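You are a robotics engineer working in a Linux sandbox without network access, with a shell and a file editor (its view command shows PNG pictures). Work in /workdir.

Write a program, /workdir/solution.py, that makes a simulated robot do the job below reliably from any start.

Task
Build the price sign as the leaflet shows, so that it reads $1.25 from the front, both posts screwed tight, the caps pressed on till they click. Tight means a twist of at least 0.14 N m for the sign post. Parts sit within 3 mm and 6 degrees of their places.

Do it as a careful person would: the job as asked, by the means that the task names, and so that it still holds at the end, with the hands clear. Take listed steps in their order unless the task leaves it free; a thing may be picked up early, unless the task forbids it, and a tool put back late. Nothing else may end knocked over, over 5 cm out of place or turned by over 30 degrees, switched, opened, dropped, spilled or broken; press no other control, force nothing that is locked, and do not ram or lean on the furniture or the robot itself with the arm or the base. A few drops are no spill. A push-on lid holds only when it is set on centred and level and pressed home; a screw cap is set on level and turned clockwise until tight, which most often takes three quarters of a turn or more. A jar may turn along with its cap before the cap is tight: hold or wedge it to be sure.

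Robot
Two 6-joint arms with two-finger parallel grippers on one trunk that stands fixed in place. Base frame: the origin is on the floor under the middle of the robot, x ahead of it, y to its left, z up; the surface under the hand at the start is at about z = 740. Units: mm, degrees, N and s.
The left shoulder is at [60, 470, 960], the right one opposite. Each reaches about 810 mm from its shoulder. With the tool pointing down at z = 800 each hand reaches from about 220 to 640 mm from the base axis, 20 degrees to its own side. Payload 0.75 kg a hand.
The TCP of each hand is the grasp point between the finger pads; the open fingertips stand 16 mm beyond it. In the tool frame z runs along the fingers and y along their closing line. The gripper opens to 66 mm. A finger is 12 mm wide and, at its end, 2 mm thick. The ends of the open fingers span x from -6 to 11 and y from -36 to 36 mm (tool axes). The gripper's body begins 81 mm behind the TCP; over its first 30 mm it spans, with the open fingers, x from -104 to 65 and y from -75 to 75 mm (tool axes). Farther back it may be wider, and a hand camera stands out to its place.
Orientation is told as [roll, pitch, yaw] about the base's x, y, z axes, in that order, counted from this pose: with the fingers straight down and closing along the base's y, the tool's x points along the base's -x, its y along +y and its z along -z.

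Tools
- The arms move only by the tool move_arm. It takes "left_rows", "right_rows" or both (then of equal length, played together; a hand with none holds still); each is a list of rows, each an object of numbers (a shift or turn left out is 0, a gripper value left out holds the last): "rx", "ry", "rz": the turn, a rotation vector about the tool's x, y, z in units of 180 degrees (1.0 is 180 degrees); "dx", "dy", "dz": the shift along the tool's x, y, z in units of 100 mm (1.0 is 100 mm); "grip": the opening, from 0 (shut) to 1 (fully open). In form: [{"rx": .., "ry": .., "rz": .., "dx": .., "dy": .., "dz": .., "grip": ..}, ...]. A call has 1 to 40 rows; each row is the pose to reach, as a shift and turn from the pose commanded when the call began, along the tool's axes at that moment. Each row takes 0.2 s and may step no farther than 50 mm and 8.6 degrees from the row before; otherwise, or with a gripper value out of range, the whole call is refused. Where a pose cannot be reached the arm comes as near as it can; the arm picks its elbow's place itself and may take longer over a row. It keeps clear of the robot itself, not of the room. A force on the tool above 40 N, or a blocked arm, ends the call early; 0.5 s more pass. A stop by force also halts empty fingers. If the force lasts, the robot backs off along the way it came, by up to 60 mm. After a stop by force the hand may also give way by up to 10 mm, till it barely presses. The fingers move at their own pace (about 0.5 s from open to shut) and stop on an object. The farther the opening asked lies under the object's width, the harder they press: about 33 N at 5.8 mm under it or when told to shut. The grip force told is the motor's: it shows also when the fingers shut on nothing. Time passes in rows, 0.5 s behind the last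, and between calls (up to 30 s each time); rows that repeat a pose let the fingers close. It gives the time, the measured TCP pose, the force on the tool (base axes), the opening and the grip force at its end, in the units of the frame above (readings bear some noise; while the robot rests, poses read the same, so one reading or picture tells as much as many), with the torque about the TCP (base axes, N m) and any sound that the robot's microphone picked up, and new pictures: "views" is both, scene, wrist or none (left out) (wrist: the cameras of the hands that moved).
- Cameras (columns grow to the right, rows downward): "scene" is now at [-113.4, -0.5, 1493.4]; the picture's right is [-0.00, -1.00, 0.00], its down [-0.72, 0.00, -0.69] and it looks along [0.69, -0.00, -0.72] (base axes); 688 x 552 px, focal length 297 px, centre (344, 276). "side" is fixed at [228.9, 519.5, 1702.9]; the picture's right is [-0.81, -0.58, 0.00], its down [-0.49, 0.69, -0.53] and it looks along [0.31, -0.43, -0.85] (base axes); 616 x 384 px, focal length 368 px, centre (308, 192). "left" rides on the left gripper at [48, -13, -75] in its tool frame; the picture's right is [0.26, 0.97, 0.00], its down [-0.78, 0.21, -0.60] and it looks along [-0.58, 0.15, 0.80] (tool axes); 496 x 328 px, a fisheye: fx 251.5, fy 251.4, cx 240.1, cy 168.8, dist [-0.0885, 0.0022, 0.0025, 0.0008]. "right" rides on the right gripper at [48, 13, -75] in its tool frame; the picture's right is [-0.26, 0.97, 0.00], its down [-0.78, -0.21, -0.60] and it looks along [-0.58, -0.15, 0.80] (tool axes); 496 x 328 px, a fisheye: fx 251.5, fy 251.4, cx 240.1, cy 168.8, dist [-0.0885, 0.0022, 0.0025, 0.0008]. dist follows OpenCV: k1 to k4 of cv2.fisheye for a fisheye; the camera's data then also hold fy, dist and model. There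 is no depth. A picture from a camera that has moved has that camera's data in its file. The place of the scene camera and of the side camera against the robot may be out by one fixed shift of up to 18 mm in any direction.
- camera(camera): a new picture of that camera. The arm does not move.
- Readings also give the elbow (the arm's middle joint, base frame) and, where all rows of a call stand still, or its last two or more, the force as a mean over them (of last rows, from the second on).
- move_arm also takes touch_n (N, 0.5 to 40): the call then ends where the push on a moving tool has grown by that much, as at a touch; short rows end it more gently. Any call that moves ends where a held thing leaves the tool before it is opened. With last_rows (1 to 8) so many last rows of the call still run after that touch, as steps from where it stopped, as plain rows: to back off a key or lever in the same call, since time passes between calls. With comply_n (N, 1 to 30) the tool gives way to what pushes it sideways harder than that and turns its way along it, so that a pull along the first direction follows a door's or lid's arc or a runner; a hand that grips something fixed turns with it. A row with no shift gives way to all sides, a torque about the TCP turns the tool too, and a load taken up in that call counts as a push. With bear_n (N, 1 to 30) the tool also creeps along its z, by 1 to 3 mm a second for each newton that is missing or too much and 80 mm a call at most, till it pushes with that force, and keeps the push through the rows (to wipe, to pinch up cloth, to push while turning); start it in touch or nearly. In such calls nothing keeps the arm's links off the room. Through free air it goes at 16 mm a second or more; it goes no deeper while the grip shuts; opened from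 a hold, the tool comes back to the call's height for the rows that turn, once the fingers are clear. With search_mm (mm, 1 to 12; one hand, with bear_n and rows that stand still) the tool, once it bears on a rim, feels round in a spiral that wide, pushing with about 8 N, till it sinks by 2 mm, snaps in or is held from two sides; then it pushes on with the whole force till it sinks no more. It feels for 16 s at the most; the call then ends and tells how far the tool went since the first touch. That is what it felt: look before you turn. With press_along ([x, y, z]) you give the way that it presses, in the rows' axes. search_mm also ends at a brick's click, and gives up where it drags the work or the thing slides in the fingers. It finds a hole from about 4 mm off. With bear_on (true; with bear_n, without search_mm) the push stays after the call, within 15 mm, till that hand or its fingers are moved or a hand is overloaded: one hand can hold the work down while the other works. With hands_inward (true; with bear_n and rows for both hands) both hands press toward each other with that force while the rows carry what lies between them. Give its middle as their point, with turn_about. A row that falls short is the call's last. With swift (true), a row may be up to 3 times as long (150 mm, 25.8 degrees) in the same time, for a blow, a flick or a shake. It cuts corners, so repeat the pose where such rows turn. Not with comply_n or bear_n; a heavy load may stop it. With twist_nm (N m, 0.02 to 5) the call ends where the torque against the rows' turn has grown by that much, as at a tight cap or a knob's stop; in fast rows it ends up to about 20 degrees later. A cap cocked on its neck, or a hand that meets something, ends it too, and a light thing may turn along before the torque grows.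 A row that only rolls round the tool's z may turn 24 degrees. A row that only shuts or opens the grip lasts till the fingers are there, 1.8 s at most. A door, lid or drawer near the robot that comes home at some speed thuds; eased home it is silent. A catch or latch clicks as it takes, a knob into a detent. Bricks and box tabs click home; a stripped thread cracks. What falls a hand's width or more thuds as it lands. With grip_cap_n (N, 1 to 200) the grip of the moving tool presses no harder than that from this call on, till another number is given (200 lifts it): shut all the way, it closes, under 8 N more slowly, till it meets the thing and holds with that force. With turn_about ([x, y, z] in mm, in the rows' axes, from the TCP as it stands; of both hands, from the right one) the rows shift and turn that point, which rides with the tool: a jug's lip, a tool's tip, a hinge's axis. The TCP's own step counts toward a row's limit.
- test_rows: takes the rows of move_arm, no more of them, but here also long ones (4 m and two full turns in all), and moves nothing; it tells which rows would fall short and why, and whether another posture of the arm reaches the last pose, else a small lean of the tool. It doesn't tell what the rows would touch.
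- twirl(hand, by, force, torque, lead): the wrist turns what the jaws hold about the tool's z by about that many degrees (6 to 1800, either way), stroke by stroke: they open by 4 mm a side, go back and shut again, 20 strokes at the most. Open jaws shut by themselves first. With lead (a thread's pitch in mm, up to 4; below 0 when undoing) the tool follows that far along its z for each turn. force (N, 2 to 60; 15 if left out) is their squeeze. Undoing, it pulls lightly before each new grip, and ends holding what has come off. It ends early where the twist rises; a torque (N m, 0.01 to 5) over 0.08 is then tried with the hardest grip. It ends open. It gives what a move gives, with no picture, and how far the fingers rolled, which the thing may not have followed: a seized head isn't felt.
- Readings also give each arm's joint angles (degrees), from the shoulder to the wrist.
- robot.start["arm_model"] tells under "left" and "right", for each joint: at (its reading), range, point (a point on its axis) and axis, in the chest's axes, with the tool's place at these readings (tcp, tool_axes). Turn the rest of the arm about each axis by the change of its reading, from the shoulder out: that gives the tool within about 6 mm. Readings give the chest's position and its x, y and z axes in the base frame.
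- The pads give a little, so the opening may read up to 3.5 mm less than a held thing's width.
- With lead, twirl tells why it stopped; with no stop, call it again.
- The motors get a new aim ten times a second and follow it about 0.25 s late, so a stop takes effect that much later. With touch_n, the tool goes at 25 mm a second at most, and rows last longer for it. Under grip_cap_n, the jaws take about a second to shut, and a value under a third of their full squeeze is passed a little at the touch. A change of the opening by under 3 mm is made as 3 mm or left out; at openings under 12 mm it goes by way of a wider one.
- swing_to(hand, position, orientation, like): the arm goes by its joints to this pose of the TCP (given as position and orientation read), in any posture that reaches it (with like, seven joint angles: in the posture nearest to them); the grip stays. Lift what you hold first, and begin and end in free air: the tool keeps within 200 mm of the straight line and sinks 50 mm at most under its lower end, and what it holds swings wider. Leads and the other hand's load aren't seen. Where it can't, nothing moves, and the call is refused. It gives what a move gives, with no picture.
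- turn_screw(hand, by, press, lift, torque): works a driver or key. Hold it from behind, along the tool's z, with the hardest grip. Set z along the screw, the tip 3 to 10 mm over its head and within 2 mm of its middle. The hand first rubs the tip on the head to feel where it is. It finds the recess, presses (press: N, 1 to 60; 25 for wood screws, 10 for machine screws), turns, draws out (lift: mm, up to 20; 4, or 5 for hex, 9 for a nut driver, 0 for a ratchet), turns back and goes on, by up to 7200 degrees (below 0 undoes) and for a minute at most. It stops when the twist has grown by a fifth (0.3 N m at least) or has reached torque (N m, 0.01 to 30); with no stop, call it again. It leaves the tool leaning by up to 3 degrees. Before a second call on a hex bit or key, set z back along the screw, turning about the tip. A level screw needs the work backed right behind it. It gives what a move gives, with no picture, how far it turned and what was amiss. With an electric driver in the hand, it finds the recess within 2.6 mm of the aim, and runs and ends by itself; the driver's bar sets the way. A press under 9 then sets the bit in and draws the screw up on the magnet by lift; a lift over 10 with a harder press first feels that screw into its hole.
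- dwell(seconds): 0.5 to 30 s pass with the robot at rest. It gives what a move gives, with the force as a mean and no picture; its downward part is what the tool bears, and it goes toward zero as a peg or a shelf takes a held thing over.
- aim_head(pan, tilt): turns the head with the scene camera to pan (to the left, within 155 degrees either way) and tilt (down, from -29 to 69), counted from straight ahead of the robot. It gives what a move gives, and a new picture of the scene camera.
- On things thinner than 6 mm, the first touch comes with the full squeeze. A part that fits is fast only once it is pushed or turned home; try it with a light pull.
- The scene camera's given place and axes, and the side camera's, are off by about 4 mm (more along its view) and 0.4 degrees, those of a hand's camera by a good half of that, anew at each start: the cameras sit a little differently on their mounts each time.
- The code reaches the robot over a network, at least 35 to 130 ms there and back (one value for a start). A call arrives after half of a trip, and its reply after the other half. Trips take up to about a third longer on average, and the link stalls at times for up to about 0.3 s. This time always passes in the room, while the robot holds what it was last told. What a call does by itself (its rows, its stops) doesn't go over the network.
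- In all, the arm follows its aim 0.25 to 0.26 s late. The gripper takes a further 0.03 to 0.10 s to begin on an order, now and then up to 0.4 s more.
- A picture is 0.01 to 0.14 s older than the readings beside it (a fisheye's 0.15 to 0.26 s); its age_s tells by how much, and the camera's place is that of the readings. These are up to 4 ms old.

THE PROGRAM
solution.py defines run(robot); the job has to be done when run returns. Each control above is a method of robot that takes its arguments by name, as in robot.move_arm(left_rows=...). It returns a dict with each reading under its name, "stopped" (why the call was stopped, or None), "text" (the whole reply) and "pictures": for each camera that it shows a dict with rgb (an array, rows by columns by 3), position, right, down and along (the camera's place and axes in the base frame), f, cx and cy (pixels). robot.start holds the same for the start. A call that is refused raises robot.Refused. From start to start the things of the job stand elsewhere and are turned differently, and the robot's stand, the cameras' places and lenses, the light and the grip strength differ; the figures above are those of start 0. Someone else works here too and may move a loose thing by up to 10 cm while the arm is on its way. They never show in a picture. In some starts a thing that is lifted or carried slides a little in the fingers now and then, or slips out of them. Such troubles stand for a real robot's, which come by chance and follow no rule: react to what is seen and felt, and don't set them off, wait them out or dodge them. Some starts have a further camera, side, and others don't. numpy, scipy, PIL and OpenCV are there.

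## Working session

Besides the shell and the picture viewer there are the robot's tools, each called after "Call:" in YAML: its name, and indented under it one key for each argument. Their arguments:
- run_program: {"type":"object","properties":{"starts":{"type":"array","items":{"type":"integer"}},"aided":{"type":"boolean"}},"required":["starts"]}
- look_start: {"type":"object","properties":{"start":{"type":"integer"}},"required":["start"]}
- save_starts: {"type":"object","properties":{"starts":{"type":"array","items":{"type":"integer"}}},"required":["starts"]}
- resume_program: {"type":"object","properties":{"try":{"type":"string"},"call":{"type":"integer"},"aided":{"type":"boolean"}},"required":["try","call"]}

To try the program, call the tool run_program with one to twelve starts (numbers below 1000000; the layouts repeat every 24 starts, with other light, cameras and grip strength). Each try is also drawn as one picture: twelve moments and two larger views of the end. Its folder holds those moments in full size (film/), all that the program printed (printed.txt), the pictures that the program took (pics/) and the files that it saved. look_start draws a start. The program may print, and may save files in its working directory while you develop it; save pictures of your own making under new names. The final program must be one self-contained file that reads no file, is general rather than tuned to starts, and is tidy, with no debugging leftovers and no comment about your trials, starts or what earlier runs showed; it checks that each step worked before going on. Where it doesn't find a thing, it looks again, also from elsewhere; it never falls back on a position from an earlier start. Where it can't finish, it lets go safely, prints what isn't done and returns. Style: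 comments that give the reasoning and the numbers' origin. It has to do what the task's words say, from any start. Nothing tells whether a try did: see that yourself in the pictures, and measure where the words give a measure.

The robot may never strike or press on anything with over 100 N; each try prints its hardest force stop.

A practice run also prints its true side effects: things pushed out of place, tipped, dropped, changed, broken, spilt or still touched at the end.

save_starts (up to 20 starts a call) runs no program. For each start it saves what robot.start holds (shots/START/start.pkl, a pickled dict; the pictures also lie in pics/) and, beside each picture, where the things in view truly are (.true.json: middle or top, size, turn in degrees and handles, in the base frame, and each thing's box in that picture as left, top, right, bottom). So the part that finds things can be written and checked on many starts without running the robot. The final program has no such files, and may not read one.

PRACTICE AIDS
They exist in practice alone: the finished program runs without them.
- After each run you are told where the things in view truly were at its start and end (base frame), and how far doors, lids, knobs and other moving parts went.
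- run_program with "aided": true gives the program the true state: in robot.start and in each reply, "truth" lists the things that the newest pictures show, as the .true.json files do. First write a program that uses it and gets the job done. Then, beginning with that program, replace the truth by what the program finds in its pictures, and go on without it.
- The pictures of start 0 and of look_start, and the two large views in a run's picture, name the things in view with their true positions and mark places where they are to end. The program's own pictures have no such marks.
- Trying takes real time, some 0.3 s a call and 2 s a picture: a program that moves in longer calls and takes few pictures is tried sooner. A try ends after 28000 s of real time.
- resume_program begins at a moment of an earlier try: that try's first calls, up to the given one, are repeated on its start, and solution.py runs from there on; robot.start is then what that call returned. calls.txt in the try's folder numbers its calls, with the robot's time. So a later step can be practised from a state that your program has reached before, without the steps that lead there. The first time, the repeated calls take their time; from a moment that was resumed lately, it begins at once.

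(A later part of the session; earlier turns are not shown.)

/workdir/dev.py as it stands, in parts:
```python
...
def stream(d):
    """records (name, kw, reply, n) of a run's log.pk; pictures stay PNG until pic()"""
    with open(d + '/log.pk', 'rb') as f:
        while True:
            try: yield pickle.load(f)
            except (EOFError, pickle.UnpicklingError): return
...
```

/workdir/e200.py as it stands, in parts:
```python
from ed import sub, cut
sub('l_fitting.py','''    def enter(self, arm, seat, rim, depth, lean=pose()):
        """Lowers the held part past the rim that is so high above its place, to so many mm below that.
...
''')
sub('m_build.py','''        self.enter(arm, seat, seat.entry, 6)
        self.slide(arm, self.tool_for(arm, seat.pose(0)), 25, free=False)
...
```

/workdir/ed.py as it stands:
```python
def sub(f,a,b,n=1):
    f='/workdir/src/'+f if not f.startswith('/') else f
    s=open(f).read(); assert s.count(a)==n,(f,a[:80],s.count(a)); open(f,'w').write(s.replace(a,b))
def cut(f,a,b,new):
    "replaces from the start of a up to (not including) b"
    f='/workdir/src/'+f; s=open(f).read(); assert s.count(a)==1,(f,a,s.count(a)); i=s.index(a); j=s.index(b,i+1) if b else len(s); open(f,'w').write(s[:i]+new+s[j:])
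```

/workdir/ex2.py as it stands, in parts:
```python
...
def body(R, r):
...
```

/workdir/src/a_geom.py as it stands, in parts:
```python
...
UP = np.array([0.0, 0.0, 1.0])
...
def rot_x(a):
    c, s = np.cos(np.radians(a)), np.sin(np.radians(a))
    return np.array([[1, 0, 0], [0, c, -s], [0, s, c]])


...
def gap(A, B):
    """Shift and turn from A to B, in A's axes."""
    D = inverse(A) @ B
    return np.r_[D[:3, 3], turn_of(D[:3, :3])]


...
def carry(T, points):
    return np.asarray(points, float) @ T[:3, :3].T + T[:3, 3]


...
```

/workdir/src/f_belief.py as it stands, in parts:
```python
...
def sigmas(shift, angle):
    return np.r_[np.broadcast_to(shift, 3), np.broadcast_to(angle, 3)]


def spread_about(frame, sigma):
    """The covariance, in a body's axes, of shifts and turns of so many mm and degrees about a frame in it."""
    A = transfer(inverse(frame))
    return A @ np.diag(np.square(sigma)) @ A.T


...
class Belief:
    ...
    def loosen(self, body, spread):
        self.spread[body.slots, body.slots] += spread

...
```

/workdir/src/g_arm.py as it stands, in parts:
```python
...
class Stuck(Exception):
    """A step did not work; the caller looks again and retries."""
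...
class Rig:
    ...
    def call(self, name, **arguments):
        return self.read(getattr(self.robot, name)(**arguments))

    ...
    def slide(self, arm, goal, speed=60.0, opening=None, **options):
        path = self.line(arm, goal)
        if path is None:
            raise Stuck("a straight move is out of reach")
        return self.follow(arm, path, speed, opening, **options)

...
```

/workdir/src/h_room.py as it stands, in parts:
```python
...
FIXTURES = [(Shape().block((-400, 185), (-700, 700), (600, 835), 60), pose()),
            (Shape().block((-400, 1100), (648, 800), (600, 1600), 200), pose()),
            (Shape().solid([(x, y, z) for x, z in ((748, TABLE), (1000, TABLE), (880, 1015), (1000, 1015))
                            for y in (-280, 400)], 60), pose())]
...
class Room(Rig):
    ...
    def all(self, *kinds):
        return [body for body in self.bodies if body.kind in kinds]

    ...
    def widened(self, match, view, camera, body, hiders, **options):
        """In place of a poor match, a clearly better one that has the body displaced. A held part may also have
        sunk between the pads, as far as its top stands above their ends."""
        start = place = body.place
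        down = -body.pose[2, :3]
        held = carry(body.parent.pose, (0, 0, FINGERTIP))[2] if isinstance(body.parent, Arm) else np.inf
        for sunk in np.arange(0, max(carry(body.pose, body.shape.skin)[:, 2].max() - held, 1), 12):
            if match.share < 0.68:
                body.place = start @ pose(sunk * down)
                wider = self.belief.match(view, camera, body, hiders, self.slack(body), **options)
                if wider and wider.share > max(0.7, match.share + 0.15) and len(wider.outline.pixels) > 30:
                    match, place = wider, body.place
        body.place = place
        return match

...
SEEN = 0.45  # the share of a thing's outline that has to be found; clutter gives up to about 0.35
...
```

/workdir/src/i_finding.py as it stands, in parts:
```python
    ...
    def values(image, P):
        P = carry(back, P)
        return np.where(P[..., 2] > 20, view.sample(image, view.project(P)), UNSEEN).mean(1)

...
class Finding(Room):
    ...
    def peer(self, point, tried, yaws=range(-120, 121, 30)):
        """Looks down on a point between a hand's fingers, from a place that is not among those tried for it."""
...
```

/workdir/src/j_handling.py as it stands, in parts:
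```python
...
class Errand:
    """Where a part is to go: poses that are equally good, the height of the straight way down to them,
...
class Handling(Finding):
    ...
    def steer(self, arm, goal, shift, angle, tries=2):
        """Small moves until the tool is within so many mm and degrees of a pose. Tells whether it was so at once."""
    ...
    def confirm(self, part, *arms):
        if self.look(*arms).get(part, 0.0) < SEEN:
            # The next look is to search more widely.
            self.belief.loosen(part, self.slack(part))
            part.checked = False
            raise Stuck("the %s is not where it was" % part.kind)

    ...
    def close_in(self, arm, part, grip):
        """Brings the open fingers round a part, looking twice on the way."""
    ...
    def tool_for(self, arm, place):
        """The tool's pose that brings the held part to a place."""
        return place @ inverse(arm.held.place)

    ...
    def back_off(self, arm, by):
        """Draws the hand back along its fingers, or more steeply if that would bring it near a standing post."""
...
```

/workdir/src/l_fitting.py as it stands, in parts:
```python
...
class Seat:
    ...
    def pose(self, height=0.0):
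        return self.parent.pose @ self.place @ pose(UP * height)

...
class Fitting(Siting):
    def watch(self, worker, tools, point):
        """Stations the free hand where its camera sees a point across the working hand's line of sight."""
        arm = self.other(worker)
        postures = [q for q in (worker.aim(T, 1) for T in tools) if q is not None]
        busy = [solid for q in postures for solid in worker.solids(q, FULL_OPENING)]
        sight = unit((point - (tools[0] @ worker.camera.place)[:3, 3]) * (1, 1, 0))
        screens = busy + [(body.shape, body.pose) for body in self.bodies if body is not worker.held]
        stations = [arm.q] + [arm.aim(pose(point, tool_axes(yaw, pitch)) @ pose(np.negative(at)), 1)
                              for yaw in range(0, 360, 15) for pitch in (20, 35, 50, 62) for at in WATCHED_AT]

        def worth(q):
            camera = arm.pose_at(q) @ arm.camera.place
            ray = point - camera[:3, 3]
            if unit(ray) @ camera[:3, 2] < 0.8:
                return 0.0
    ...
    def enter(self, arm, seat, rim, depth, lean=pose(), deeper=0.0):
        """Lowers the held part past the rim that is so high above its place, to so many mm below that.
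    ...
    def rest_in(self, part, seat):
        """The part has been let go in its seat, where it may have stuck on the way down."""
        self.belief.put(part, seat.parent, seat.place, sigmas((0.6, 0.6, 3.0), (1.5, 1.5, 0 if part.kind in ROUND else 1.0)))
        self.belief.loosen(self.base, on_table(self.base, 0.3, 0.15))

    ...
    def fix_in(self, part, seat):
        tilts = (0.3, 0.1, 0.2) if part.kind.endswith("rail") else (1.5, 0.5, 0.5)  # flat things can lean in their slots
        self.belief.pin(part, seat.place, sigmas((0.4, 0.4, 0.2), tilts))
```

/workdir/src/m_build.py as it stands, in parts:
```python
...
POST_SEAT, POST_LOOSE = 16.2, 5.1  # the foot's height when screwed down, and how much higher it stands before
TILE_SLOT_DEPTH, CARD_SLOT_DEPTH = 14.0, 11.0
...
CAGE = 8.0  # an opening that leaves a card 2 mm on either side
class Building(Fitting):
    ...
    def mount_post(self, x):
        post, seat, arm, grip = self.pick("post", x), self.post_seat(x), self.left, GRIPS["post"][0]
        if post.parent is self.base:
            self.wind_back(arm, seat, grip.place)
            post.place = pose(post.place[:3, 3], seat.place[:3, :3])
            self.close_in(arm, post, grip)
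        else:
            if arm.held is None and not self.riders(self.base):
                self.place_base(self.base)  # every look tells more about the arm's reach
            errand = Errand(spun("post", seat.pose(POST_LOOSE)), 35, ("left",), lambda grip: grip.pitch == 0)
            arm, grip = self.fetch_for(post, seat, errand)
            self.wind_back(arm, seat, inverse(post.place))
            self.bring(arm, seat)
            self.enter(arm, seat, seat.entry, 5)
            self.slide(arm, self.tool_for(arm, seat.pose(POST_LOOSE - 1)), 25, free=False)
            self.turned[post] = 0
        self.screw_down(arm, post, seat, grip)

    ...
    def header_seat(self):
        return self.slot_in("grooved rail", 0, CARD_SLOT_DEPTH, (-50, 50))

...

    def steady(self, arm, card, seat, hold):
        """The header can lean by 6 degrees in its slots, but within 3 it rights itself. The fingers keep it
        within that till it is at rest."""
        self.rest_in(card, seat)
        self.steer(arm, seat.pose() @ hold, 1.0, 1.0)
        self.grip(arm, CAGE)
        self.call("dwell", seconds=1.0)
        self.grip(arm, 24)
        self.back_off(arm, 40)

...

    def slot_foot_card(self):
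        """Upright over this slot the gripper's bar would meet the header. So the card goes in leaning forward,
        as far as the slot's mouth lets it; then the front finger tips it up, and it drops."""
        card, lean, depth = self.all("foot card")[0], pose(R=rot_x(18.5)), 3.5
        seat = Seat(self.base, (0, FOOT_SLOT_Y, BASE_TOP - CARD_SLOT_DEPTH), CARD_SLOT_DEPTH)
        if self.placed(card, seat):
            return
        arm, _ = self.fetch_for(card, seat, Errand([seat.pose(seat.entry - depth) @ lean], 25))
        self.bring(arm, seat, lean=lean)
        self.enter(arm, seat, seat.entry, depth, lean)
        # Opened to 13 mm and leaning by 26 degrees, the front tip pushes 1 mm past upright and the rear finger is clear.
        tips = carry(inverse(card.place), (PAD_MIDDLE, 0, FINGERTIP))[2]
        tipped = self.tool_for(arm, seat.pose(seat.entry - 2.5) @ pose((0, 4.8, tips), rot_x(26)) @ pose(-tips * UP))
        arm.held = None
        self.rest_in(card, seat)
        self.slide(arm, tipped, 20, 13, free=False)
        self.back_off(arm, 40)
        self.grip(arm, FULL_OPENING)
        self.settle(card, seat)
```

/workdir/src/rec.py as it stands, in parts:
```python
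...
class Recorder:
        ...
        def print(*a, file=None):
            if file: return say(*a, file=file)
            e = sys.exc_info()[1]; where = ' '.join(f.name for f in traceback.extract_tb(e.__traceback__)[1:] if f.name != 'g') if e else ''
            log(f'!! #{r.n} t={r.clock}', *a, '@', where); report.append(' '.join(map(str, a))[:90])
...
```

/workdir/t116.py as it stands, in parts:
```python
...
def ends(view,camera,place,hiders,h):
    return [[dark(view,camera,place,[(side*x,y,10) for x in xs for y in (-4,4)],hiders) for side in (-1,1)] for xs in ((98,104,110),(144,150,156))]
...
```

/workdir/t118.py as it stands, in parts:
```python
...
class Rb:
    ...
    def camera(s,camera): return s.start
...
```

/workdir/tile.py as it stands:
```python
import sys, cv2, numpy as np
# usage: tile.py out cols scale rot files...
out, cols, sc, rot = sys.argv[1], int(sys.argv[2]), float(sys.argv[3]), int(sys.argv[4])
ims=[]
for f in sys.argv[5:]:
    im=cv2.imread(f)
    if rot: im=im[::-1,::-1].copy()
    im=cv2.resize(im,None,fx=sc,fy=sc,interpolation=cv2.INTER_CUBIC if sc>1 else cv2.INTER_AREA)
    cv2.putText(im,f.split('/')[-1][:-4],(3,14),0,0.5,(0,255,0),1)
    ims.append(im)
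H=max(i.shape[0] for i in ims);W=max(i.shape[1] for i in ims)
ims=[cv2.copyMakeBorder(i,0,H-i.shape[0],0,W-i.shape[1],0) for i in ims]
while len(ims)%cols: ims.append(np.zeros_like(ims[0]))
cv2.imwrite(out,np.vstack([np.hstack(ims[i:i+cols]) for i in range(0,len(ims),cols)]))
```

```bash
cd /workdir; sed -n '/== screwing on the left post/,/!! #195/p' runs/035_start167/log.txt | cut -c1-260 | sed 's/array//g'; echo ======; sed -n '/== the header card/,$p' runs/035_start174/log.txt | grep -v "^   end \(tile\|point\|post\|cap\|rack\|stand\)" | cut -c1-240 | sed 's/array//g'
```

```text
== screwing on the left post #153 t=259.4 cpu=83
 >take #153 t=259.4 ('left', 'post', ([-1.73,  1.  , 93.  ]), 330, 0, 'est [496.9 283.5 812.8] true@146 [483.0, 288.0, 813.0] yaw 113.0 tilt 0')
    look #156 l: base 0.84/147 d0.6, stand 0.99/216 d0.7, head 0.99/68 d0.3, foot 0.99/37 d0.2, cap 0.73/22 d0.3, cap 0.87/23 d0.3, post 0.82/91 d0.3, post 1.00/61 d0.9
    look #159 l: base 0.81/127 d0.3, stand 1.00/145 d0.5, head 1.00/43 d0.3, foot 1.00/15 d0.2, cap 0.78/27 d0.2, cap 1.00/24 d0.1, post 0.91/117 d0.3, post 0.95/49 d0.3
 <clasp #164 t=276.6 ('post', 11.8, 32.6)
    look #167 l: base 0.78/141 d0.9, stand 0.99/52 d1.1, cap 0.93/30 d0.2, cap 1.00/27 d0.2, post* 0.83/117 d1.6, post 0.94/70 d0.2
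 <take #167 t=279.5 (11.8, '[-1.04 0.05 1.61 -0.45 0.60 0.00]')
 <watch #169 t=294.4 (([-135.52,  -79.68,  136.77]), ([ 0.67,  0.38, -0.64]))
    look #171 l: base 1.00/88 d1.9, cap 0.79/19 d0.2, post* 0.76/116 d0.4
    look #172 r: base 0.86/105 d2.7, post* 0.80/61 d1.4, post 0.78/26 d0.5
 >enter #173 t=297.7 left post 13.8 5
    look #175 l: base 1.00/94 d0.3, cap 1.00/20 d1.0, post* 0.75/112 d0.4
    look #176 r: base 0.85/105 d0.8, post* 0.88/55 d0.6, post 0.75/31 d0.1
     check_hold #176 [1.12 0.59 19.06 0.13 -0.15 -0.03] sd [0.26 0.24 0.33] F [0.3, -0.9, 3.1] w 11.5
     slide #177 [0.22 0.28 16.62 0.04 -0.11 -0.13] sd  F [-1.1, 0.4, 2.9] w 11.5
     slide #178 [1.34 0.11 5.96 -0.02 -0.43 0.17] sd  F [-0.3, 0.4, 2.7] w 11.5
    look #180 l: base 0.99/90 d0.2, cap 1.00/19 d0.1, post* 0.74/115 d0.4
    look #181 r: base 0.89/102 d0.1, post 0.82/30 d0.1, post* 0.81/32 d4.4
     check_hold #181 [-2.68 1.88 -6.02 1.37 2.74 0.21] sd [1.09 1.96 1.22] F [-0.9, 0.8, 2.8] w 11.5
 >relax #182 t=306.0 ('left', ([ 58.43,  11.82, 114.49,  -1.73,  58.91, 161.9 ]), 'F', [-3.4, 4.6, 0.4], 'T', [-0.2, -0.02, 0.01], 'w', 11.8)
  #185 t=308.7 move_arm left {} -> p[243.8, 180.4, 864.4] F[3.6, -4.2, -1.2] T[0.11, 0.12, 0.09] w38.7 | heard: thud
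 <roll #185 t=308.7 (160, np.float64(160.2), None, ([255.08, 171.82, 865.44]), 38.7)
    look #187 l: base 0.42/270 d0.6, post 0.10/179 d0.2
    look #188 r: base 0.37/137 d0.4, post 0.86/25 d0.2, post 0.16/39 d0.8
!! #188 t=309.8 screwing on the left post: the post is not where it was @ mount_post screw_down confirm
 >get_clear #188 t=309.8 []
    look #191 l: base 0.50/210 d1.1, post 0.09/133 d1.2
    look #192 r: base 0.44/182 d0.4, post 0.85/23 d0.1, post 0.27/81 d0.8
    look #195 l: base 0.57/173 d0.7, post 0.18/88 d3.9
!! #195 t=318.3 screwing on the left post: the post is not where it was @ mount_post close_in confirm
======
== the header card #671 t=1008.7 cpu=211
 >take #671 t=1008.7 ('left', 'header card', ([ 0.,  0., 71.]), 0, 15, 'est [663.5 422.4 785.2] true@671 [660.0, 420.0, 786.0] yaw -90.0 tilt 0')
    look #674 l: stand 0.72/318 d0.8, head 0.99/100 d0.4, foot 1.00/65 d1.0
    look #677 l: stand 0.81/289 d1.6, head 0.98/100 d0.3, foot 1.00/75 d0.4, Trail 0.53/29 d0.5, tile 0.51/24 d0.8
 <clasp #683 t=1027.0 ('header card', 2.9, 33.1)
    look #686 l: stand 0.87/143 d0.6, head* 0.97/33 d0.6, Trail 0.76/76 d1.2, foot 1.00/72 d0.2, tile 0.94/16 d1.0, pt 0.73/25 d0.3, Grail 0.10/50 d1.6, tile 0.70/23 d0.1, tile 0.43/19 d0.0
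 <take #686 t=1029.9 (2.9, '[-0.51 0.01 -2.50 0.01 -0.08 0.05]')
 <watch #688 t=1037.8 (([ -32.6 , -117.04,  100.7 ]), ([ 0.19,  0.74, -0.65]))
    look #690 l: base 0.95/121 d1.6, head* 0.89/33 d1.7, Trail 1.00/36 d0.3, Grail 0.73/63 d0.8
    look #691 r: base 0.85/720 d1.4, head* 0.99/153 d2.8, Trail 0.79/168 d0.4, Grail 0.86/308 d0.5, tile 0.92/26 d0.3, tile 0.83/28 d0.1, tile 0.96/25 d0.0, pt 0.94/28 d0.1, cap 0.89/19 d0.1, cap 0.90/30 d0.2, post 0.92/24 d0.0, tile 0.60/2
 >enter #693 t=1043.2 left header card 11.0 6
    look #695 l: base 0.98/109 d1.3, head* 0.95/33 d1.5, Trail 1.00/45 d0.2, Grail 0.96/46 d0.9
    look #696 r: base 0.88/689 d0.3, head* 0.89/150 d0.6, Trail 0.77/164 d0.1, Grail 0.90/282 d0.2, tile 0.92/29 d0.1, tile 0.94/29 d0.1, tile 1.00/28 d0.0, pt 0.86/27 d0.1, cap 0.90/20 d0.0, cap 0.90/31 d0.3, post 0.92/24 d0.0, post 0.74/4
     check_hold #696 [0.02 0.64 15.80 -0.24 -0.30 -0.39] sd [0.22 0.28 0.21] F [0.6, -1.2, 3.5] w 2.9
     slide #697 [-0.77 -0.51 13.96 -0.05 0.28 0.23] sd  F [-4.8, 7.3, -1.9] w 2.9
     slide #698 [-0.24 -0.39 4.82 -0.06 0.18 0.00] sd  F [0.4, -0.8, 3.8] w 2.9
    look #700 l: base 0.99/122 d1.0, head* 0.91/31 d1.8, Trail 1.00/42 d0.0, Grail 0.85/45 d1.1
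    look #701 r: base 0.84/622 d0.7, head* 0.89/121 d1.8, Trail 0.80/167 d0.0, Grail 0.81/216 d0.4, tile 0.92/29 d0.2, tile 0.90/29 d0.1, tile 1.00/25 d0.0, pt 0.93/27 d0.0, cap 0.90/20 d0.0, cap 1.00/32 d0.1, post 0.92/25 d0.0, post 0.82/4
     check_hold #701 [-0.29 -0.10 4.83 -0.43 0.32 0.05] sd [0.23 0.28 0.23] F [0.7, -1.0, 3.3] w 2.9
     slide #702 [0.19 0.49 0.41 0.26 -0.09 0.20] sd  F [1.1, -0.1, 4.4] w 2.9
    look #704 l: base 0.95/117 d1.9, head* 0.92/31 d1.6, Trail 0.97/47 d0.1, Grail 0.98/43 d1.6
    look #705 r: base 0.84/624 d0.3, head* 0.89/120 d1.7, Trail 0.78/161 d0.1, Grail 0.87/221 d0.5, tile 0.96/33 d0.1, tile 0.82/28 d0.2, tile 1.00/26 d0.0, pt 0.86/26 d0.1, cap 0.90/20 d0.1, cap 1.00/32 d0.1, post 0.92/24 d0.0, post 0.80/4
     check_hold #705 [-0.41 0.85 0.36 -0.85 0.08 0.18] sd [0.32 0.29 0.24] F [0.9, -0.5, 7.8] w 2.9
 >relax #705 t=1053.1 ('left', ([51.39, 11.37, 96.55, -8.75, 59.74, 28.7 ]), 'F', [0.9, -0.5, 7.8], 'T', [0.33, 0.47, 0.08], 'w', 2.9)
    look #715 l: base 0.51/324 d1.5, Trail 0.95/41 d0.3, Grail 0.86/54 d1.3, cap 0.76/17 d1.1, head 0.31/104 d12.6
    look #716 r: base 0.75/778 d1.1, head 0.87/130 d1.9, Trail 0.77/168 d0.1, Grail 0.88/222 d0.6, tile 0.92/33 d0.1, tile 0.81/29 d0.2, tile 1.00/26 d0.0, pt 0.90/25 d0.1, cap 0.90/20 d0.2, cap 0.97/32 d0.1, post 0.88/26 d0.0, post 0.72/45
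 <is_home #716 t=1065.8 ('header card', np.True_, '[-0.26 1.08 0.82 2.64 0.21 0.11]', 'est [362.1 136.4 922.5] true@716 [360.0, 135.0, 921.0] yaw -24.0 tilt 5')
== setting the header upright #716 t=1065.8 cpu=222
 >peer #716 t=1065.8 [362.56 137.08 921.22]
    look #719 l: base 0.59/537 d1.9, head 0.92/103 d1.2, Trail 0.89/23 d0.1, cap 0.94/31 d0.7, Grail 0.90/120 d1.9, post 0.60/35 d0.2
== the foot card #719 t=1071.2 cpu=223
 >take #719 t=1071.2 ('left', 'foot card', ([ 0.,  0., 43.]), 0, 0, 'est [620.  422.3 767.3] true@719 [616.0, 420.0, 767.0] yaw -90.0 tilt 0')
    look #722 l: stand 0.94/257 d2.8, foot 1.00/82 d0.1
    look #725 l: stand 0.97/215 d0.4, base 0.92/19 d0.6, foot 0.97/84 d0.0
 <clasp #730 t=1088.0 ('foot card', 2.9, 32.9)
    look #733 l: base 0.83/149 d0.3, stand 1.00/87 d0.2, Trail 0.79/49 d0.3, foot* 0.96/32 d1.8, tile 0.90/13 d0.6
 <take #733 t=1090.9 (2.9, '[-0.27 0.02 0.71 -0.00 -1.60 0.00]')
 <watch #736 t=1108.6 (([  67.66, -120.09,   72.92]), ([-0.45,  0.76, -0.47]))
    look #738 l: base 0.70/470 d3.0, Trail 0.87/139 d0.3, foot* 0.97/32 d0.9, tile 0.96/44 d0.2, tile 0.83/27 d0.6, tile 0.96/51 d0.3, pt 0.71/65 d0.3, Grail 0.35/80 d1.2
    look #739 r: base 0.77/645 d3.1, head 0.96/56 d0.4, Trail 1.00/72 d0.5, Grail 0.86/103 d1.1, foot* 0.80/83 d2.8, tile 0.96/25 d0.3, tile 0.84/65 d0.5, pt 0.86/38 d0.1, cap 1.00/15 d0.1, post 0.78/23 d0.5, post 1.00/50 d0.2, tile 0.65/25
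 >enter #741 t=1114.0 left foot card 11.0 3.5
    look #743 l: base 0.82/367 d0.6, Trail 0.88/130 d0.3, foot* 0.95/32 d0.9, tile 0.87/36 d0.0, tile 0.98/49 d0.3, Grail 0.54/38 d0.2, pt 0.68/58 d0.1
    look #744 r: base 0.80/576 d0.6, head 0.91/33 d0.1, Trail 0.96/81 d0.3, Grail 0.87/87 d0.1, foot* 0.82/79 d1.7, tile 0.92/27 d0.0, tile 0.82/63 d0.4, tile 0.80/18 d0.2, cap 1.00/16 d0.0, post 1.00/49 d0.1, pt 0.64/38 d0.0
     check_hold #744 [0.56 -1.85 18.49 18.83 0.26 -0.11] sd [0.44 0.22 0.29] F [1.4, -1.3, 2.5] w 2.9
     slide #745 [-0.55 0.34 14.30 18.80 0.09 -0.05] sd  F [6.9, -12.0, -4.5] w 2.9
     slide #746 [0.11 -0.26 10.33 18.79 -0.08 0.04] sd  F [-0.3, -1.7, 8.0] w 2.9
    look #748 l: base 0.79/341 d0.6, Trail 0.88/130 d0.4, foot* 0.96/32 d1.5, tile 0.91/32 d0.1, tile 0.94/48 d0.2, Grail 0.45/30 d0.1, pt 0.65/54 d0.2
    look #749 r: base 0.80/562 d0.7, head 0.91/37 d0.1, Trail 1.00/81 d0.1, Grail 0.91/88 d0.1, foot* 0.80/75 d0.7, tile 0.80/27 d0.1, tile 0.87/62 d0.1, tile 0.89/19 d0.1, cap 1.00/16 d0.0, post 1.00/50 d0.1, pt 0.65/39 d0.1
     check_hold #749 [0.56 -0.07 9.82 18.89 -0.86 0.15] sd [0.44 0.23 0.28] F [-2.9, 2.5, 8.5] w 2.9
     nudge #750 [-1.16 0.87 8.42 18.92 -0.19 -0.26] sd  F [-1.8, 5.0, 4.9] w 2.9
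    look #752 l: base 0.79/331 d0.3, Trail 0.87/127 d0.5, foot* 0.97/32 d0.7, tile 0.85/29 d0.3, tile 0.93/48 d0.3, Grail 0.41/28 d0.1, pt 0.62/55 d0.1
    look #753 r: base 0.80/564 d0.8, head 0.88/38 d0.1, Trail 1.00/80 d0.1, Grail 0.91/86 d0.1, foot* 0.75/71 d1.1, tile 0.97/28 d0.1, tile 0.88/62 d0.2, tile 0.85/19 d0.1, cap 1.00/16 d0.0, post 1.00/48 d0.0, pt 0.56/36 d0.1
     check_hold #753 [-1.71 1.08 7.68 18.92 0.05 -0.16] sd [0.46 0.23 0.29] F [-0.6, 4.7, 3.0] w 2.9
    look #758 l: base 0.82/920 d1.2, rack 0.81/108 d0.3, Trail 0.85/244 d0.2, foot 0.98/122 d0.9, tile 0.78/52 d0.2, tile 0.77/40 d0.1, tile 0.87/24 d0.1, tile 1.00/49 d0.1, pt 0.80/50 d0.1, post 0.91/70 d0.1, Grail 0.65/130 d0.3, tile 0.75
    look #759 r: base 0.76/800 d0.2, head 0.92/74 d0.3, Trail 0.84/120 d0.1, Grail 0.75/116 d0.2, foot 0.90/65 d0.5, tile 0.94/28 d0.2, tile 0.99/32 d0.0, tile 0.86/61 d0.1, pt 0.72/29 d0.1, cap 1.00/14 d0.0, cap 0.79/11 d0.1, post 0.85/50 
 <is_home #759 t=1133.8 ('foot card', np.True_, '[-0.73 0.09 0.92 0.24 -0.15 -0.02]', 'est [347.4 104.1 767.2] true@759 [345.0, 102.0, 767.0] yaw -24.0 tilt 0')
== a last look at the header #759 t=1133.8 cpu=234
 >peer #759 t=1133.8 [363.41 138.62 920.32]
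    look #762 l: base 0.53/845 d3.1, head 0.95/127 d1.3, Trail 0.79/174 d0.5, Grail 0.70/172 d0.2, foot 0.84/51 d0.3, tile 0.79/13 d0.2, cap 0.75/8 d0.2, cap 0.91/35 d0.1, post 0.81/41 d0.3, post 0.86/21 d0.2, tile 0.44/16 d0.0, tile 0.60/1
    look #765 l: base 0.56/452 d1.8, head 0.83/111 d0.3, Trail 0.86/68 d0.3, foot 1.00/46 d0.1, cap 0.78/23 d0.3, Grail 0.66/170 d1.2
    look #768 l: base 0.58/496 d1.3, head 0.92/114 d0.1, Trail 0.95/51 d0.3, foot 1.00/54 d0.2, cap 0.94/16 d0.2, Grail 0.24/100 d0.6
 >peer #776 t=1162.2 [363.46 138.93 920.34]
    look #779 l: base 0.79/698 d0.6, head 0.96/127 d0.2, Trail 0.76/194 d0.6, Grail 0.79/155 d0.2, tile 0.71/19 d0.0, cap 0.95/11 d0.2, post 0.81/42 d0.2, post 0.91/24 d0.1
== finish #779 t=1165.8
 >get_clear #779 t=1165.8 []
 >get_clear #780 t=1169.4 []
 >get_clear #780 t=1169.4 []
 >get_clear #780 t=1169.4 []
 >get_clear #781 t=1174.2 []
 >get_clear #781 t=1174.2 []
   end header card [0.09 8.21 140.29 1.88 0.04 -0.12] est [363.9 138.9 920.9] true@779 [360.0, 135.0, 921.0] yaw -24.0 tilt 5
   end foot card [0.19 -32.59 4.00 -0.75 0.17 0.01] est [348.6 104.  766.3] true@779 [345.0, 102.0, 767.0] yaw -24.0 tilt 0
   end base [0.00 0.00 0.00 0.00 0.00 0.00] est [361.8 133.5 754.5] true@779 [359.0, 131.0, 755.0] yaw -24.0 tilt 0
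   end grooved rail [0.08 8.57 129.30 0.06 -2.95 179.86] est [364.6 140.3 880.5] true@779 [362.0, 138.0, 880.0] yaw -24.0 tilt 2
```

```bash
cd /workdir; cat > t120.py <<'EOF'
from dev import *
d='runs/'+sys.argv[1]; last={}
for name,kw,r,k in stream(d):
    if name=='camera':
        s=''
        for t in r.get('truth') or []:
            if t['name'] in ('grooved rail','red header card') and t['centre'][2]>870:
                v=(t['centre'],t['tilt'])
                if last.get(t['name'])!=v: s+=' %s %s'%(t['name'][:4],v)
                last[t['name']]=v
        if s and k>int(sys.argv[2]): print(k,s)
EOF
python t120.py 035_start174 560; grep -H "^   end \(header\|grooved\)" runs/035_*/log.txt runs/033_*/log.txt | sed 's/runs.//; s/.log.txt:   end//; s/est .* true@[0-9]*//' | grep -v "^035_start167"; python tile.py v/a.png 2 1.0 0 runs/035_start167/dbg/0176_right.jpg runs/035_start167/dbg/0181_right.jpg runs/035_start167/dbg/0180_left.jpg runs/035_start174/dbg/0779_left.jpg
```

```text
562  groo ([362.0, 138.0, 920.0], 1)
567  groo ([361.0, 138.0, 907.0], 1)
574  groo ([362.0, 138.0, 880.0], 1)
611  groo ([362.0, 139.0, 880.0], 1)
627  groo ([362.0, 138.0, 880.0], 1)
658  groo ([362.0, 139.0, 880.0], 1)
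690  red  ([361.0, 140.0, 966.0], 1)
695  red  ([361.0, 138.0, 937.0], 1)
696  red  ([361.0, 138.0, 936.0], 1)
700  groo ([362.0, 138.0, 880.0], 2) red  ([361.0, 137.0, 925.0], 1)
704  red  ([361.0, 137.0, 921.0], 2)
715  red  ([360.0, 135.0, 921.0], 5)
758  red  ([360.0, 135.0, 921.0], 6)
779  red  ([360.0, 135.0, 921.0], 5)
035_start168 header card [-0.00 8.41 140.18 0.37 0.12 -0.05]  [352.0, 131.0, 921.0] yaw -20.0 tilt 1
035_start168 grooved rail [-0.03 8.48 129.18 0.37 0.12 -0.05]  [352.0, 132.0, 880.0] yaw 160.0 tilt 1
035_start169 header card [0.30 7.84 140.55 0.62 0.10 -0.01]  [354.0, 138.0, 921.0] yaw -26.0 tilt 1
035_start169 grooved rail [0.28 7.96 129.55 0.62 0.10 -0.01]  [354.0, 139.0, 880.0] yaw 154.0 tilt 1
035_start170 header card [0.09 8.21 140.07 0.09 0.11 -0.04]  [361.0, 125.0, 921.0] yaw -16.0 tilt 0
035_start170 grooved rail [0.07 8.23 129.07 0.09 0.11 -0.04]  [360.0, 125.0, 880.0] yaw 164.0 tilt 0
035_start171 header card [0.20 8.20 140.29 0.25 0.09 0.02]  [348.0, 132.0, 921.0] yaw -24.0 tilt 1
035_start171 grooved rail [0.18 8.25 129.29 0.25 0.09 0.02]  [348.0, 133.0, 880.0] yaw 156.0 tilt 1
035_start172 header card [0.38 7.76 140.33 0.06 0.02 -0.06]  [352.0, 128.0, 921.0] yaw -31.0 tilt 2
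035_start172 grooved rail [0.37 7.77 129.33 0.06 0.02 -0.06]  [352.0, 129.0, 880.0] yaw 149.0 tilt 2
035_start173 header card [0.05 8.25 140.35 -0.54 0.13 0.05]  [335.0, 132.0, 921.0] yaw -27.0 tilt 1
035_start173 grooved rail [0.03 8.15 129.35 -0.54 0.13 0.05]  [334.0, 132.0, 880.0] yaw 153.0 tilt 1
035_start174 header card [0.09 8.21 140.29 1.88 0.04 -0.12]  [360.0, 135.0, 921.0] yaw -24.0 tilt 5
035_start174 grooved rail [0.08 8.57 129.30 0.06 -2.95 179.86]  [362.0, 138.0, 880.0] yaw -24.0 tilt 2
035_start175 header card [0.52 8.76 140.28 -1.34 0.11 0.05]  [346.0, 130.0, 921.0] yaw -14.0 tilt 2
035_start175 grooved rail [0.49 8.50 129.28 -1.34 0.11 0.05]  [346.0, 129.0, 880.0] yaw -14.0 tilt 2
035_start176 header card [0.13 8.74 140.19 0.28 0.02 0.03]  [368.0, 133.0, 921.0] yaw -28.0 tilt 1
035_start176 grooved rail [0.13 8.79 129.19 0.28 0.02 0.03]  [368.0, 134.0, 880.0] yaw -28.0 tilt 1
035_start177 header card [0.13 8.19 140.08 0.21 0.15 -0.06]  [356.0, 135.0, 921.0] yaw -27.0 tilt 1
035_start177 grooved rail [0.10 8.23 129.08 0.21 0.15 -0.06]  [356.0, 136.0, 880.0] yaw -27.0 tilt 1
035_start178 header card [0.43 7.95 140.41 0.28 0.10 -0.07]  [367.0, 127.0, 921.0] yaw -24.0 tilt 1
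035_start178 grooved rail [0.41 8.00 129.41 0.28 0.10 -0.07]  [368.0, 128.0, 880.0] yaw 156.0 tilt 1
033_start150 header card [129.00 400.66 3.35 -0.90 -0.25 -61.97]  [660.0, 420.0, 786.0] yaw -90.0 tilt 0
033_start150 grooved rail [18.73 -152.46 0.30 0.05 0.14 148.14]  [302.0, -15.0, 751.0] yaw -60.0 tilt 0
033_start156 header card [0.28 7.83 140.40 0.57 0.12 0.08]  [340.0, 125.0, 921.0] yaw -27.0 tilt 1
033_start156 grooved rail [0.26 7.94 129.40 0.57 0.12 0.08]  [340.0, 126.0, 880.0] yaw 153.0 tilt 1
033_start157 header card [0.11 7.72 140.26 0.59 0.13 -0.07]  [367.0, 112.0, 921.0] yaw -17.0 tilt 1
033_start157 grooved rail [0.08 7.83 129.26 0.20 -0.92 179.93]  [367.0, 113.0, 880.0] yaw -17.0 tilt 1
033_start158 header card [0.09 7.31 140.63 1.13 0.10 -0.01]  [349.0, 106.0, 921.0] yaw -28.0 tilt 1
033_start158 grooved rail [0.07 7.53 129.63 1.13 0.10 -0.01]  [350.0, 107.0, 880.0] yaw -28.0 tilt 1
033_start159 header card [0.56 7.06 140.34 2.08 0.19 0.15]  [357.0, 120.0, 921.0] yaw -19.0 tilt 2
033_start159 grooved rail [0.52 7.46 129.35 -0.30 3.26 -179.82]  [357.0, 121.0, 880.0] yaw -19.0 tilt 2
033_start160 header card [0.61 8.07 140.30 0.22 0.27 0.04]  [343.0, 119.0, 921.0] yaw -30.0 tilt 0
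033_start160 grooved rail [0.56 8.11 129.30 0.22 0.27 0.04]  [343.0, 119.0, 880.0] yaw -30.0 tilt 0
033_start161 header card [0.10 8.04 140.26 0.69 0.07 -0.01]  [360.0, 129.0, 921.0] yaw -28.0 tilt 0
033_start161 grooved rail [0.08 8.17 129.26 0.69 0.07 -0.01]  [360.0, 129.0, 880.0] yaw 152.0 tilt 0
033_start162 header card [0.26 8.20 140.28 0.65 0.10 0.02]  [349.0, 111.0, 921.0] yaw -21.0 tilt 1
033_start162 grooved rail [0.24 8.32 129.28 0.65 0.10 0.02]  [349.0, 112.0, 880.0] yaw 158.0 tilt 1
033_start163 header card [0.21 8.54 140.36 0.32 0.10 -0.09]  [355.0, 127.0, 921.0] yaw -24.0 tilt 0
033_start163 grooved rail [0.19 8.60 129.37 0.32 0.10 -0.09]  [354.0, 127.0, 880.0] yaw 156.0 tilt 0
033_start164 header card [0.35 8.37 140.27 -0.20 0.20 0.09]  [341.0, 125.0, 921.0] yaw -21.0 tilt 0
033_start164 grooved rail [0.31 8.33 129.27 -0.20 0.20 0.09]  [340.0, 126.0, 880.0] yaw 159.0 tilt 0
033_start165 header card [0.12 8.08 140.31 -0.21 0.06 0.01]  [344.0, 126.0, 921.0] yaw -32.0 tilt 1
033_start165 grooved rail [0.11 8.04 129.31 -0.09 -0.33 -179.99]  [343.0, 126.0, 880.0] yaw -32.0 tilt 1
033_start166 header card [0.26 7.80 140.07 0.89 0.02 -0.03]  [352.0, 131.0, 921.0] yaw -21.0 tilt 0
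033_start166 grooved rail [0.26 7.97 129.07 0.89 0.02 -0.03]  [352.0, 132.0, 880.0] yaw -21.0 tilt 0
```

View /workdir/v/a.png

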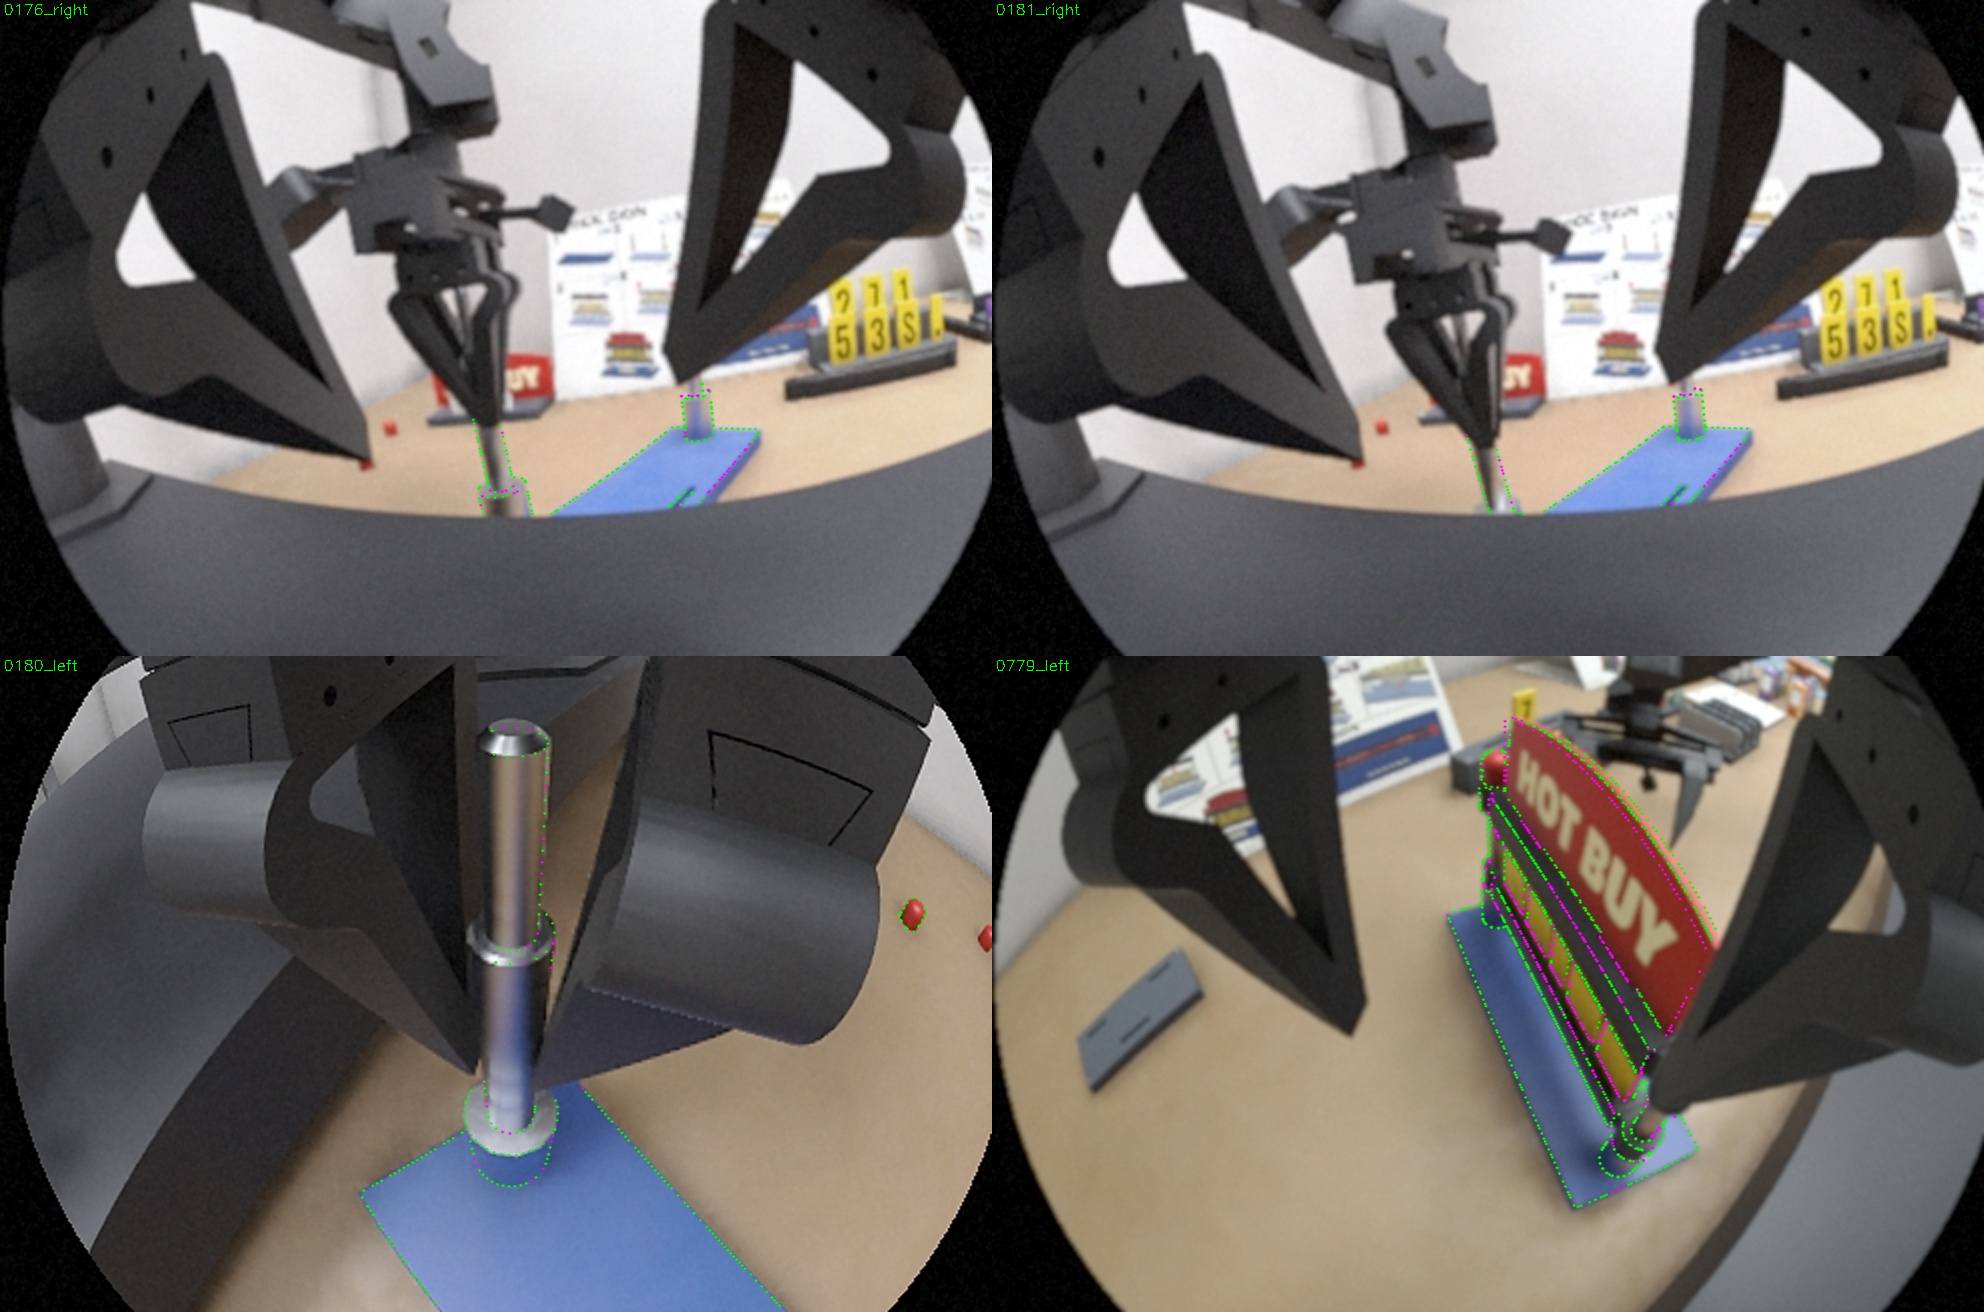

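```bash
cd /workdir; grep -h -B3 -A2 "passed its limit" runs/035_start172/log.txt | cut -c1-230; cat > e204.py <<'EOF'
from ed import sub, cut
sub('l_fitting.py', 'screens = busy + [(body.shape, body.pose) for body in self.bodies if body is not worker.held]',
    'screens = busy + FIXTURES[:1] + [(body.shape, body.pose) for body in self.bodies if body is not worker.held]')
sub('h_room.py', '''A held part may also have
        sunk between the pads, as far as its top stands above their ends."""''', '''A held part may also have
        sunk between the pads, as far as its top stands above their ends; only that hand's camera sees this for sure."""''')
sub('h_room.py', '''if isinstance(body.parent, Arm) else np.inf''', '''if camera.parent and body.parent is camera.parent else np.inf''')
sub('m_build.py', '''            self.enter(arm, seat, seat.entry, 5)
            self.slide(arm, self.tool_for(arm, seat.pose(POST_LOOSE - 1)), 25, free=False)
''', '''            self.enter(arm, seat, seat.entry, 5, deeper=seat.entry - POST_LOOSE + 1)
''')
cut('m_build.py', '    def steady(self, arm, card, seat, hold):', '    def slot_foot_card', '''    def steady(self, arm, card, seat, hold, leans=(0,)):
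        """The header can lean by 6 degrees, but within 3 of plumb it rights itself. The fingers lead it through
        these leans and keep it at the last till it is at rest."""
        self.rest_in(card, seat)
        self.grip(arm, CAGE)
        for lean in leans:
            self.steer(arm, seat.pose() @ pose(R=rot_x(lean - gap(self.base.pose, seat.pose())[3])) @ hold, 1.0, 1.0)
        self.call("dwell", seconds=1.0)
        self.grip(arm, 24)
        self.back_off(arm, 40)

    def right_header(self):
        """Leaning by 4 degrees, its middle would be 3 mm out of place. Each look measures the lean afresh."""
        card, seat, tried = self.all("header card")[0], self.header_seat(), []
        for tries in range(4):
            self.fix_in(card, seat)
            self.belief.loosen(card, spread_about(pose(UP * CARD_SLOT_DEPTH / 2), sigmas(0.1, (3.0, 0.1, 0.1))))
            if self.peer(carry(card.pose, (0, 0, 40)), tried).get(card, 0.0) < SEEN:
                self.confirm(card, *self.arms.values())
            lean = gap(self.base.pose, card.pose)[3]
            if abs(lean) < 3.0:
                return self.fix_in(card, seat)
            takings = self.takings(card, card.pose, Errand([], 0), 3)
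            if not takings or tries == 3:
                raise Stuck("the header card leans")
            _, arm, grip = takings[0]
            self.close_in(arm, card, grip)
            # The rail may be tilted in its holes too. Led past the play of slots and fingers, the card levers it level.
            self.steady(arm, card, seat, grip.place, (-5 * np.sign(lean), 0))

''')
EOF
python e204.py; sed -n '/def grip/,/^    def /p;/def slide/,/^    def /p;/def follow/,/^    def /p' src/g_arm.py; cat mockall.sh
```

```text
    look #784 r: base 0.77/387 d0.8, Grail 0.81/199 d0.1, tile 0.98/33 d0.0, tile 0.99/25 d0.1, tile 0.70/33 d0.1, tile 0.91/25 d0.1, pt 0.83/25 d0.0, cap* 0.87/15 d0.1, post 0.83/23 d0.0, post 0.83/29 d0.1, Trail 0.26/26 d0.0
     check_hold #784 [-0.33 -0.24 7.18 -0.26 -0.16 -0.09] sd [0.22 0.25 0.34] F [-1.5, 2.9, 1.3] w 18.8
 >press #785 t=1165.2 ('left', 36, array([449.36,  79.21, 915.01]), [1.1, -1.7, 3.5])
  #796 t=1176.1 move_arm left {} -> p[445.5, 69.9, 910.4] F[-6.3, 7.3, 1.6] T[-0.13, -0.15, 0.01] w17.8 | stopped in row 2 (left hand): the force on the tool passed its limit at 40 N (the readings are from after the stop); the com
 >anchor #796 t=1176.1 ('left', array([44.72, 46.01, 47.  ,  3.75, 87.39, 15.68]))
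 <anchor #797 t=1176.9 [44.7  46.05 46.66  3.75 87.68 15.67]
    def follow(self, arm, path, speed, opening=None, push=None, free=True, **options):
        """Goes along joint postures at about speed mm/s, easing in and out. The command leads each joint
        by its sag and by its friction in the direction it moves, so that the arm arrives where asked.
        push is a force that the tool is to exert on the way; only free moves teach about the friction."""
        if any(q is None for q in path):
            raise Stuck("a move is out of the %s arm's reach" % arm.hand)
        hand, path = arm.hand, np.array([arm.q, *path])
        poses = [forward(hand, q) for q in path]
        steps = np.array([gap(A, B) for A, B in zip(poses, poses[1:])])
        # In rows of 0.2 s; a degree counts as 5 mm, which keeps the turns within the rows' limit.
        rows = np.r_[0, np.cumsum(np.maximum(length(steps[:, :3]), 5 * length(steps[:, 3:])) + 1e-6)] / (0.2 * speed)
        count = int(np.ceil(rows[-1] + min(rows[-1], 2.0)))
        ease = np.minimum(np.arange(count) + 1, np.arange(count, 0, -1)).clip(max=3)
        way = np.array([np.interp(np.cumsum(ease) / ease.sum() * rows[-1], rows, column) for column in path.T]).T
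        stops = [(arm.q, np.zeros(6))]
        for q in way:
            at, heading = stops[-1]
            # Starting a joint scatters it by 0.12 degrees, so for less it is left alone.
            moves = (np.abs(q - at) > 0.12) | (np.sign(q - at) * heading > 0)
            stops.append((np.where(moves, q, at), np.where(moves, np.sign(q - at), heading)))
        headings = np.array([heading for _, heading in stops])
        # Most of the friction is taken up before a joint sets out, since a long row is aimed less exactly.
        waiting, commands = 0.7 * headings[np.abs(headings).argmax(0), range(6)], []
        for at, heading in stops:
            strain = np.zeros(6) if push is None else give(hand, at, push)
            lead = np.where(heading != 0, heading, waiting + (waiting == 0) * np.clip(strain / FRICTION, -1, 1))
            commands.append(arm.leading(at, lead * arm.friction() + strain))
        stopped = self.play(arm, in_steps(arm.command, commands), opening, **options)
        miss = (at - arm.q) * np.abs(heading)
        if free and not stopped and np.abs(miss).max() < 2.0:
            # Half of a miss is the scatter of single moves; a quarter holds for the other direction too.
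            arm.lags = arm.lags + miss * np.where([heading < 0, heading > 0], 0.5, 0.25)
            friction = np.clip(arm.friction(), 0.5 * FRICTION, 2 * FRICTION)
            arm.lags = np.clip(arm.lags.mean(0), -2.5, 2.5) + np.outer((-1, 1), friction)
        return stopped

    def line(self, arm, goal, start=None, step=12.0):
    def slide(self, arm, goal, speed=60.0, opening=None, **options):
        path = self.line(arm, goal)
        if path is None:
            raise Stuck("a straight move is out of reach")
        return self.follow(arm, path, speed, opening, **options)

    def relax(self, arm):
    def grip(self, arm, opening, **options):
        return self.play(arm, [arm.command] * 2, opening, **options)


def in_steps(start, commands):
    """The same commands, with rows put in between where a step would come near a row's 50 mm or 8.6 degrees."""
    rows = []
    for T in commands:
        way = gap(start, T)
        count = int(max(length(way[:3]) / 48, length(way[3:]) / 8.3)) + 1
        rows += [between(start, T, (i + 1) / count) for i in range(count)]
        start = T
    return rows


(python mock.py $1 0 1 2 3 4 5 6 7 8 9 10 11 > /tmp/a.txt 2>&1 & python mock.py $1 12 13 14 15 16 17 18 19 20 21 22 23 > /tmp/b.txt 2>&1; wait; cat /tmp/a.txt /tmp/b.txt | sed -E 's/(pot:l0 )+/P /; s/(tie:r[0-9]+ |poe:r[0-9]+ )+/T /; s/pot:l45 //g' | cut -c1-250 > /tmp/c.txt; grep -c -v STUCK /tmp/c.txt; grep -E "STUCK|Error" /tmp/c.txt)
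```

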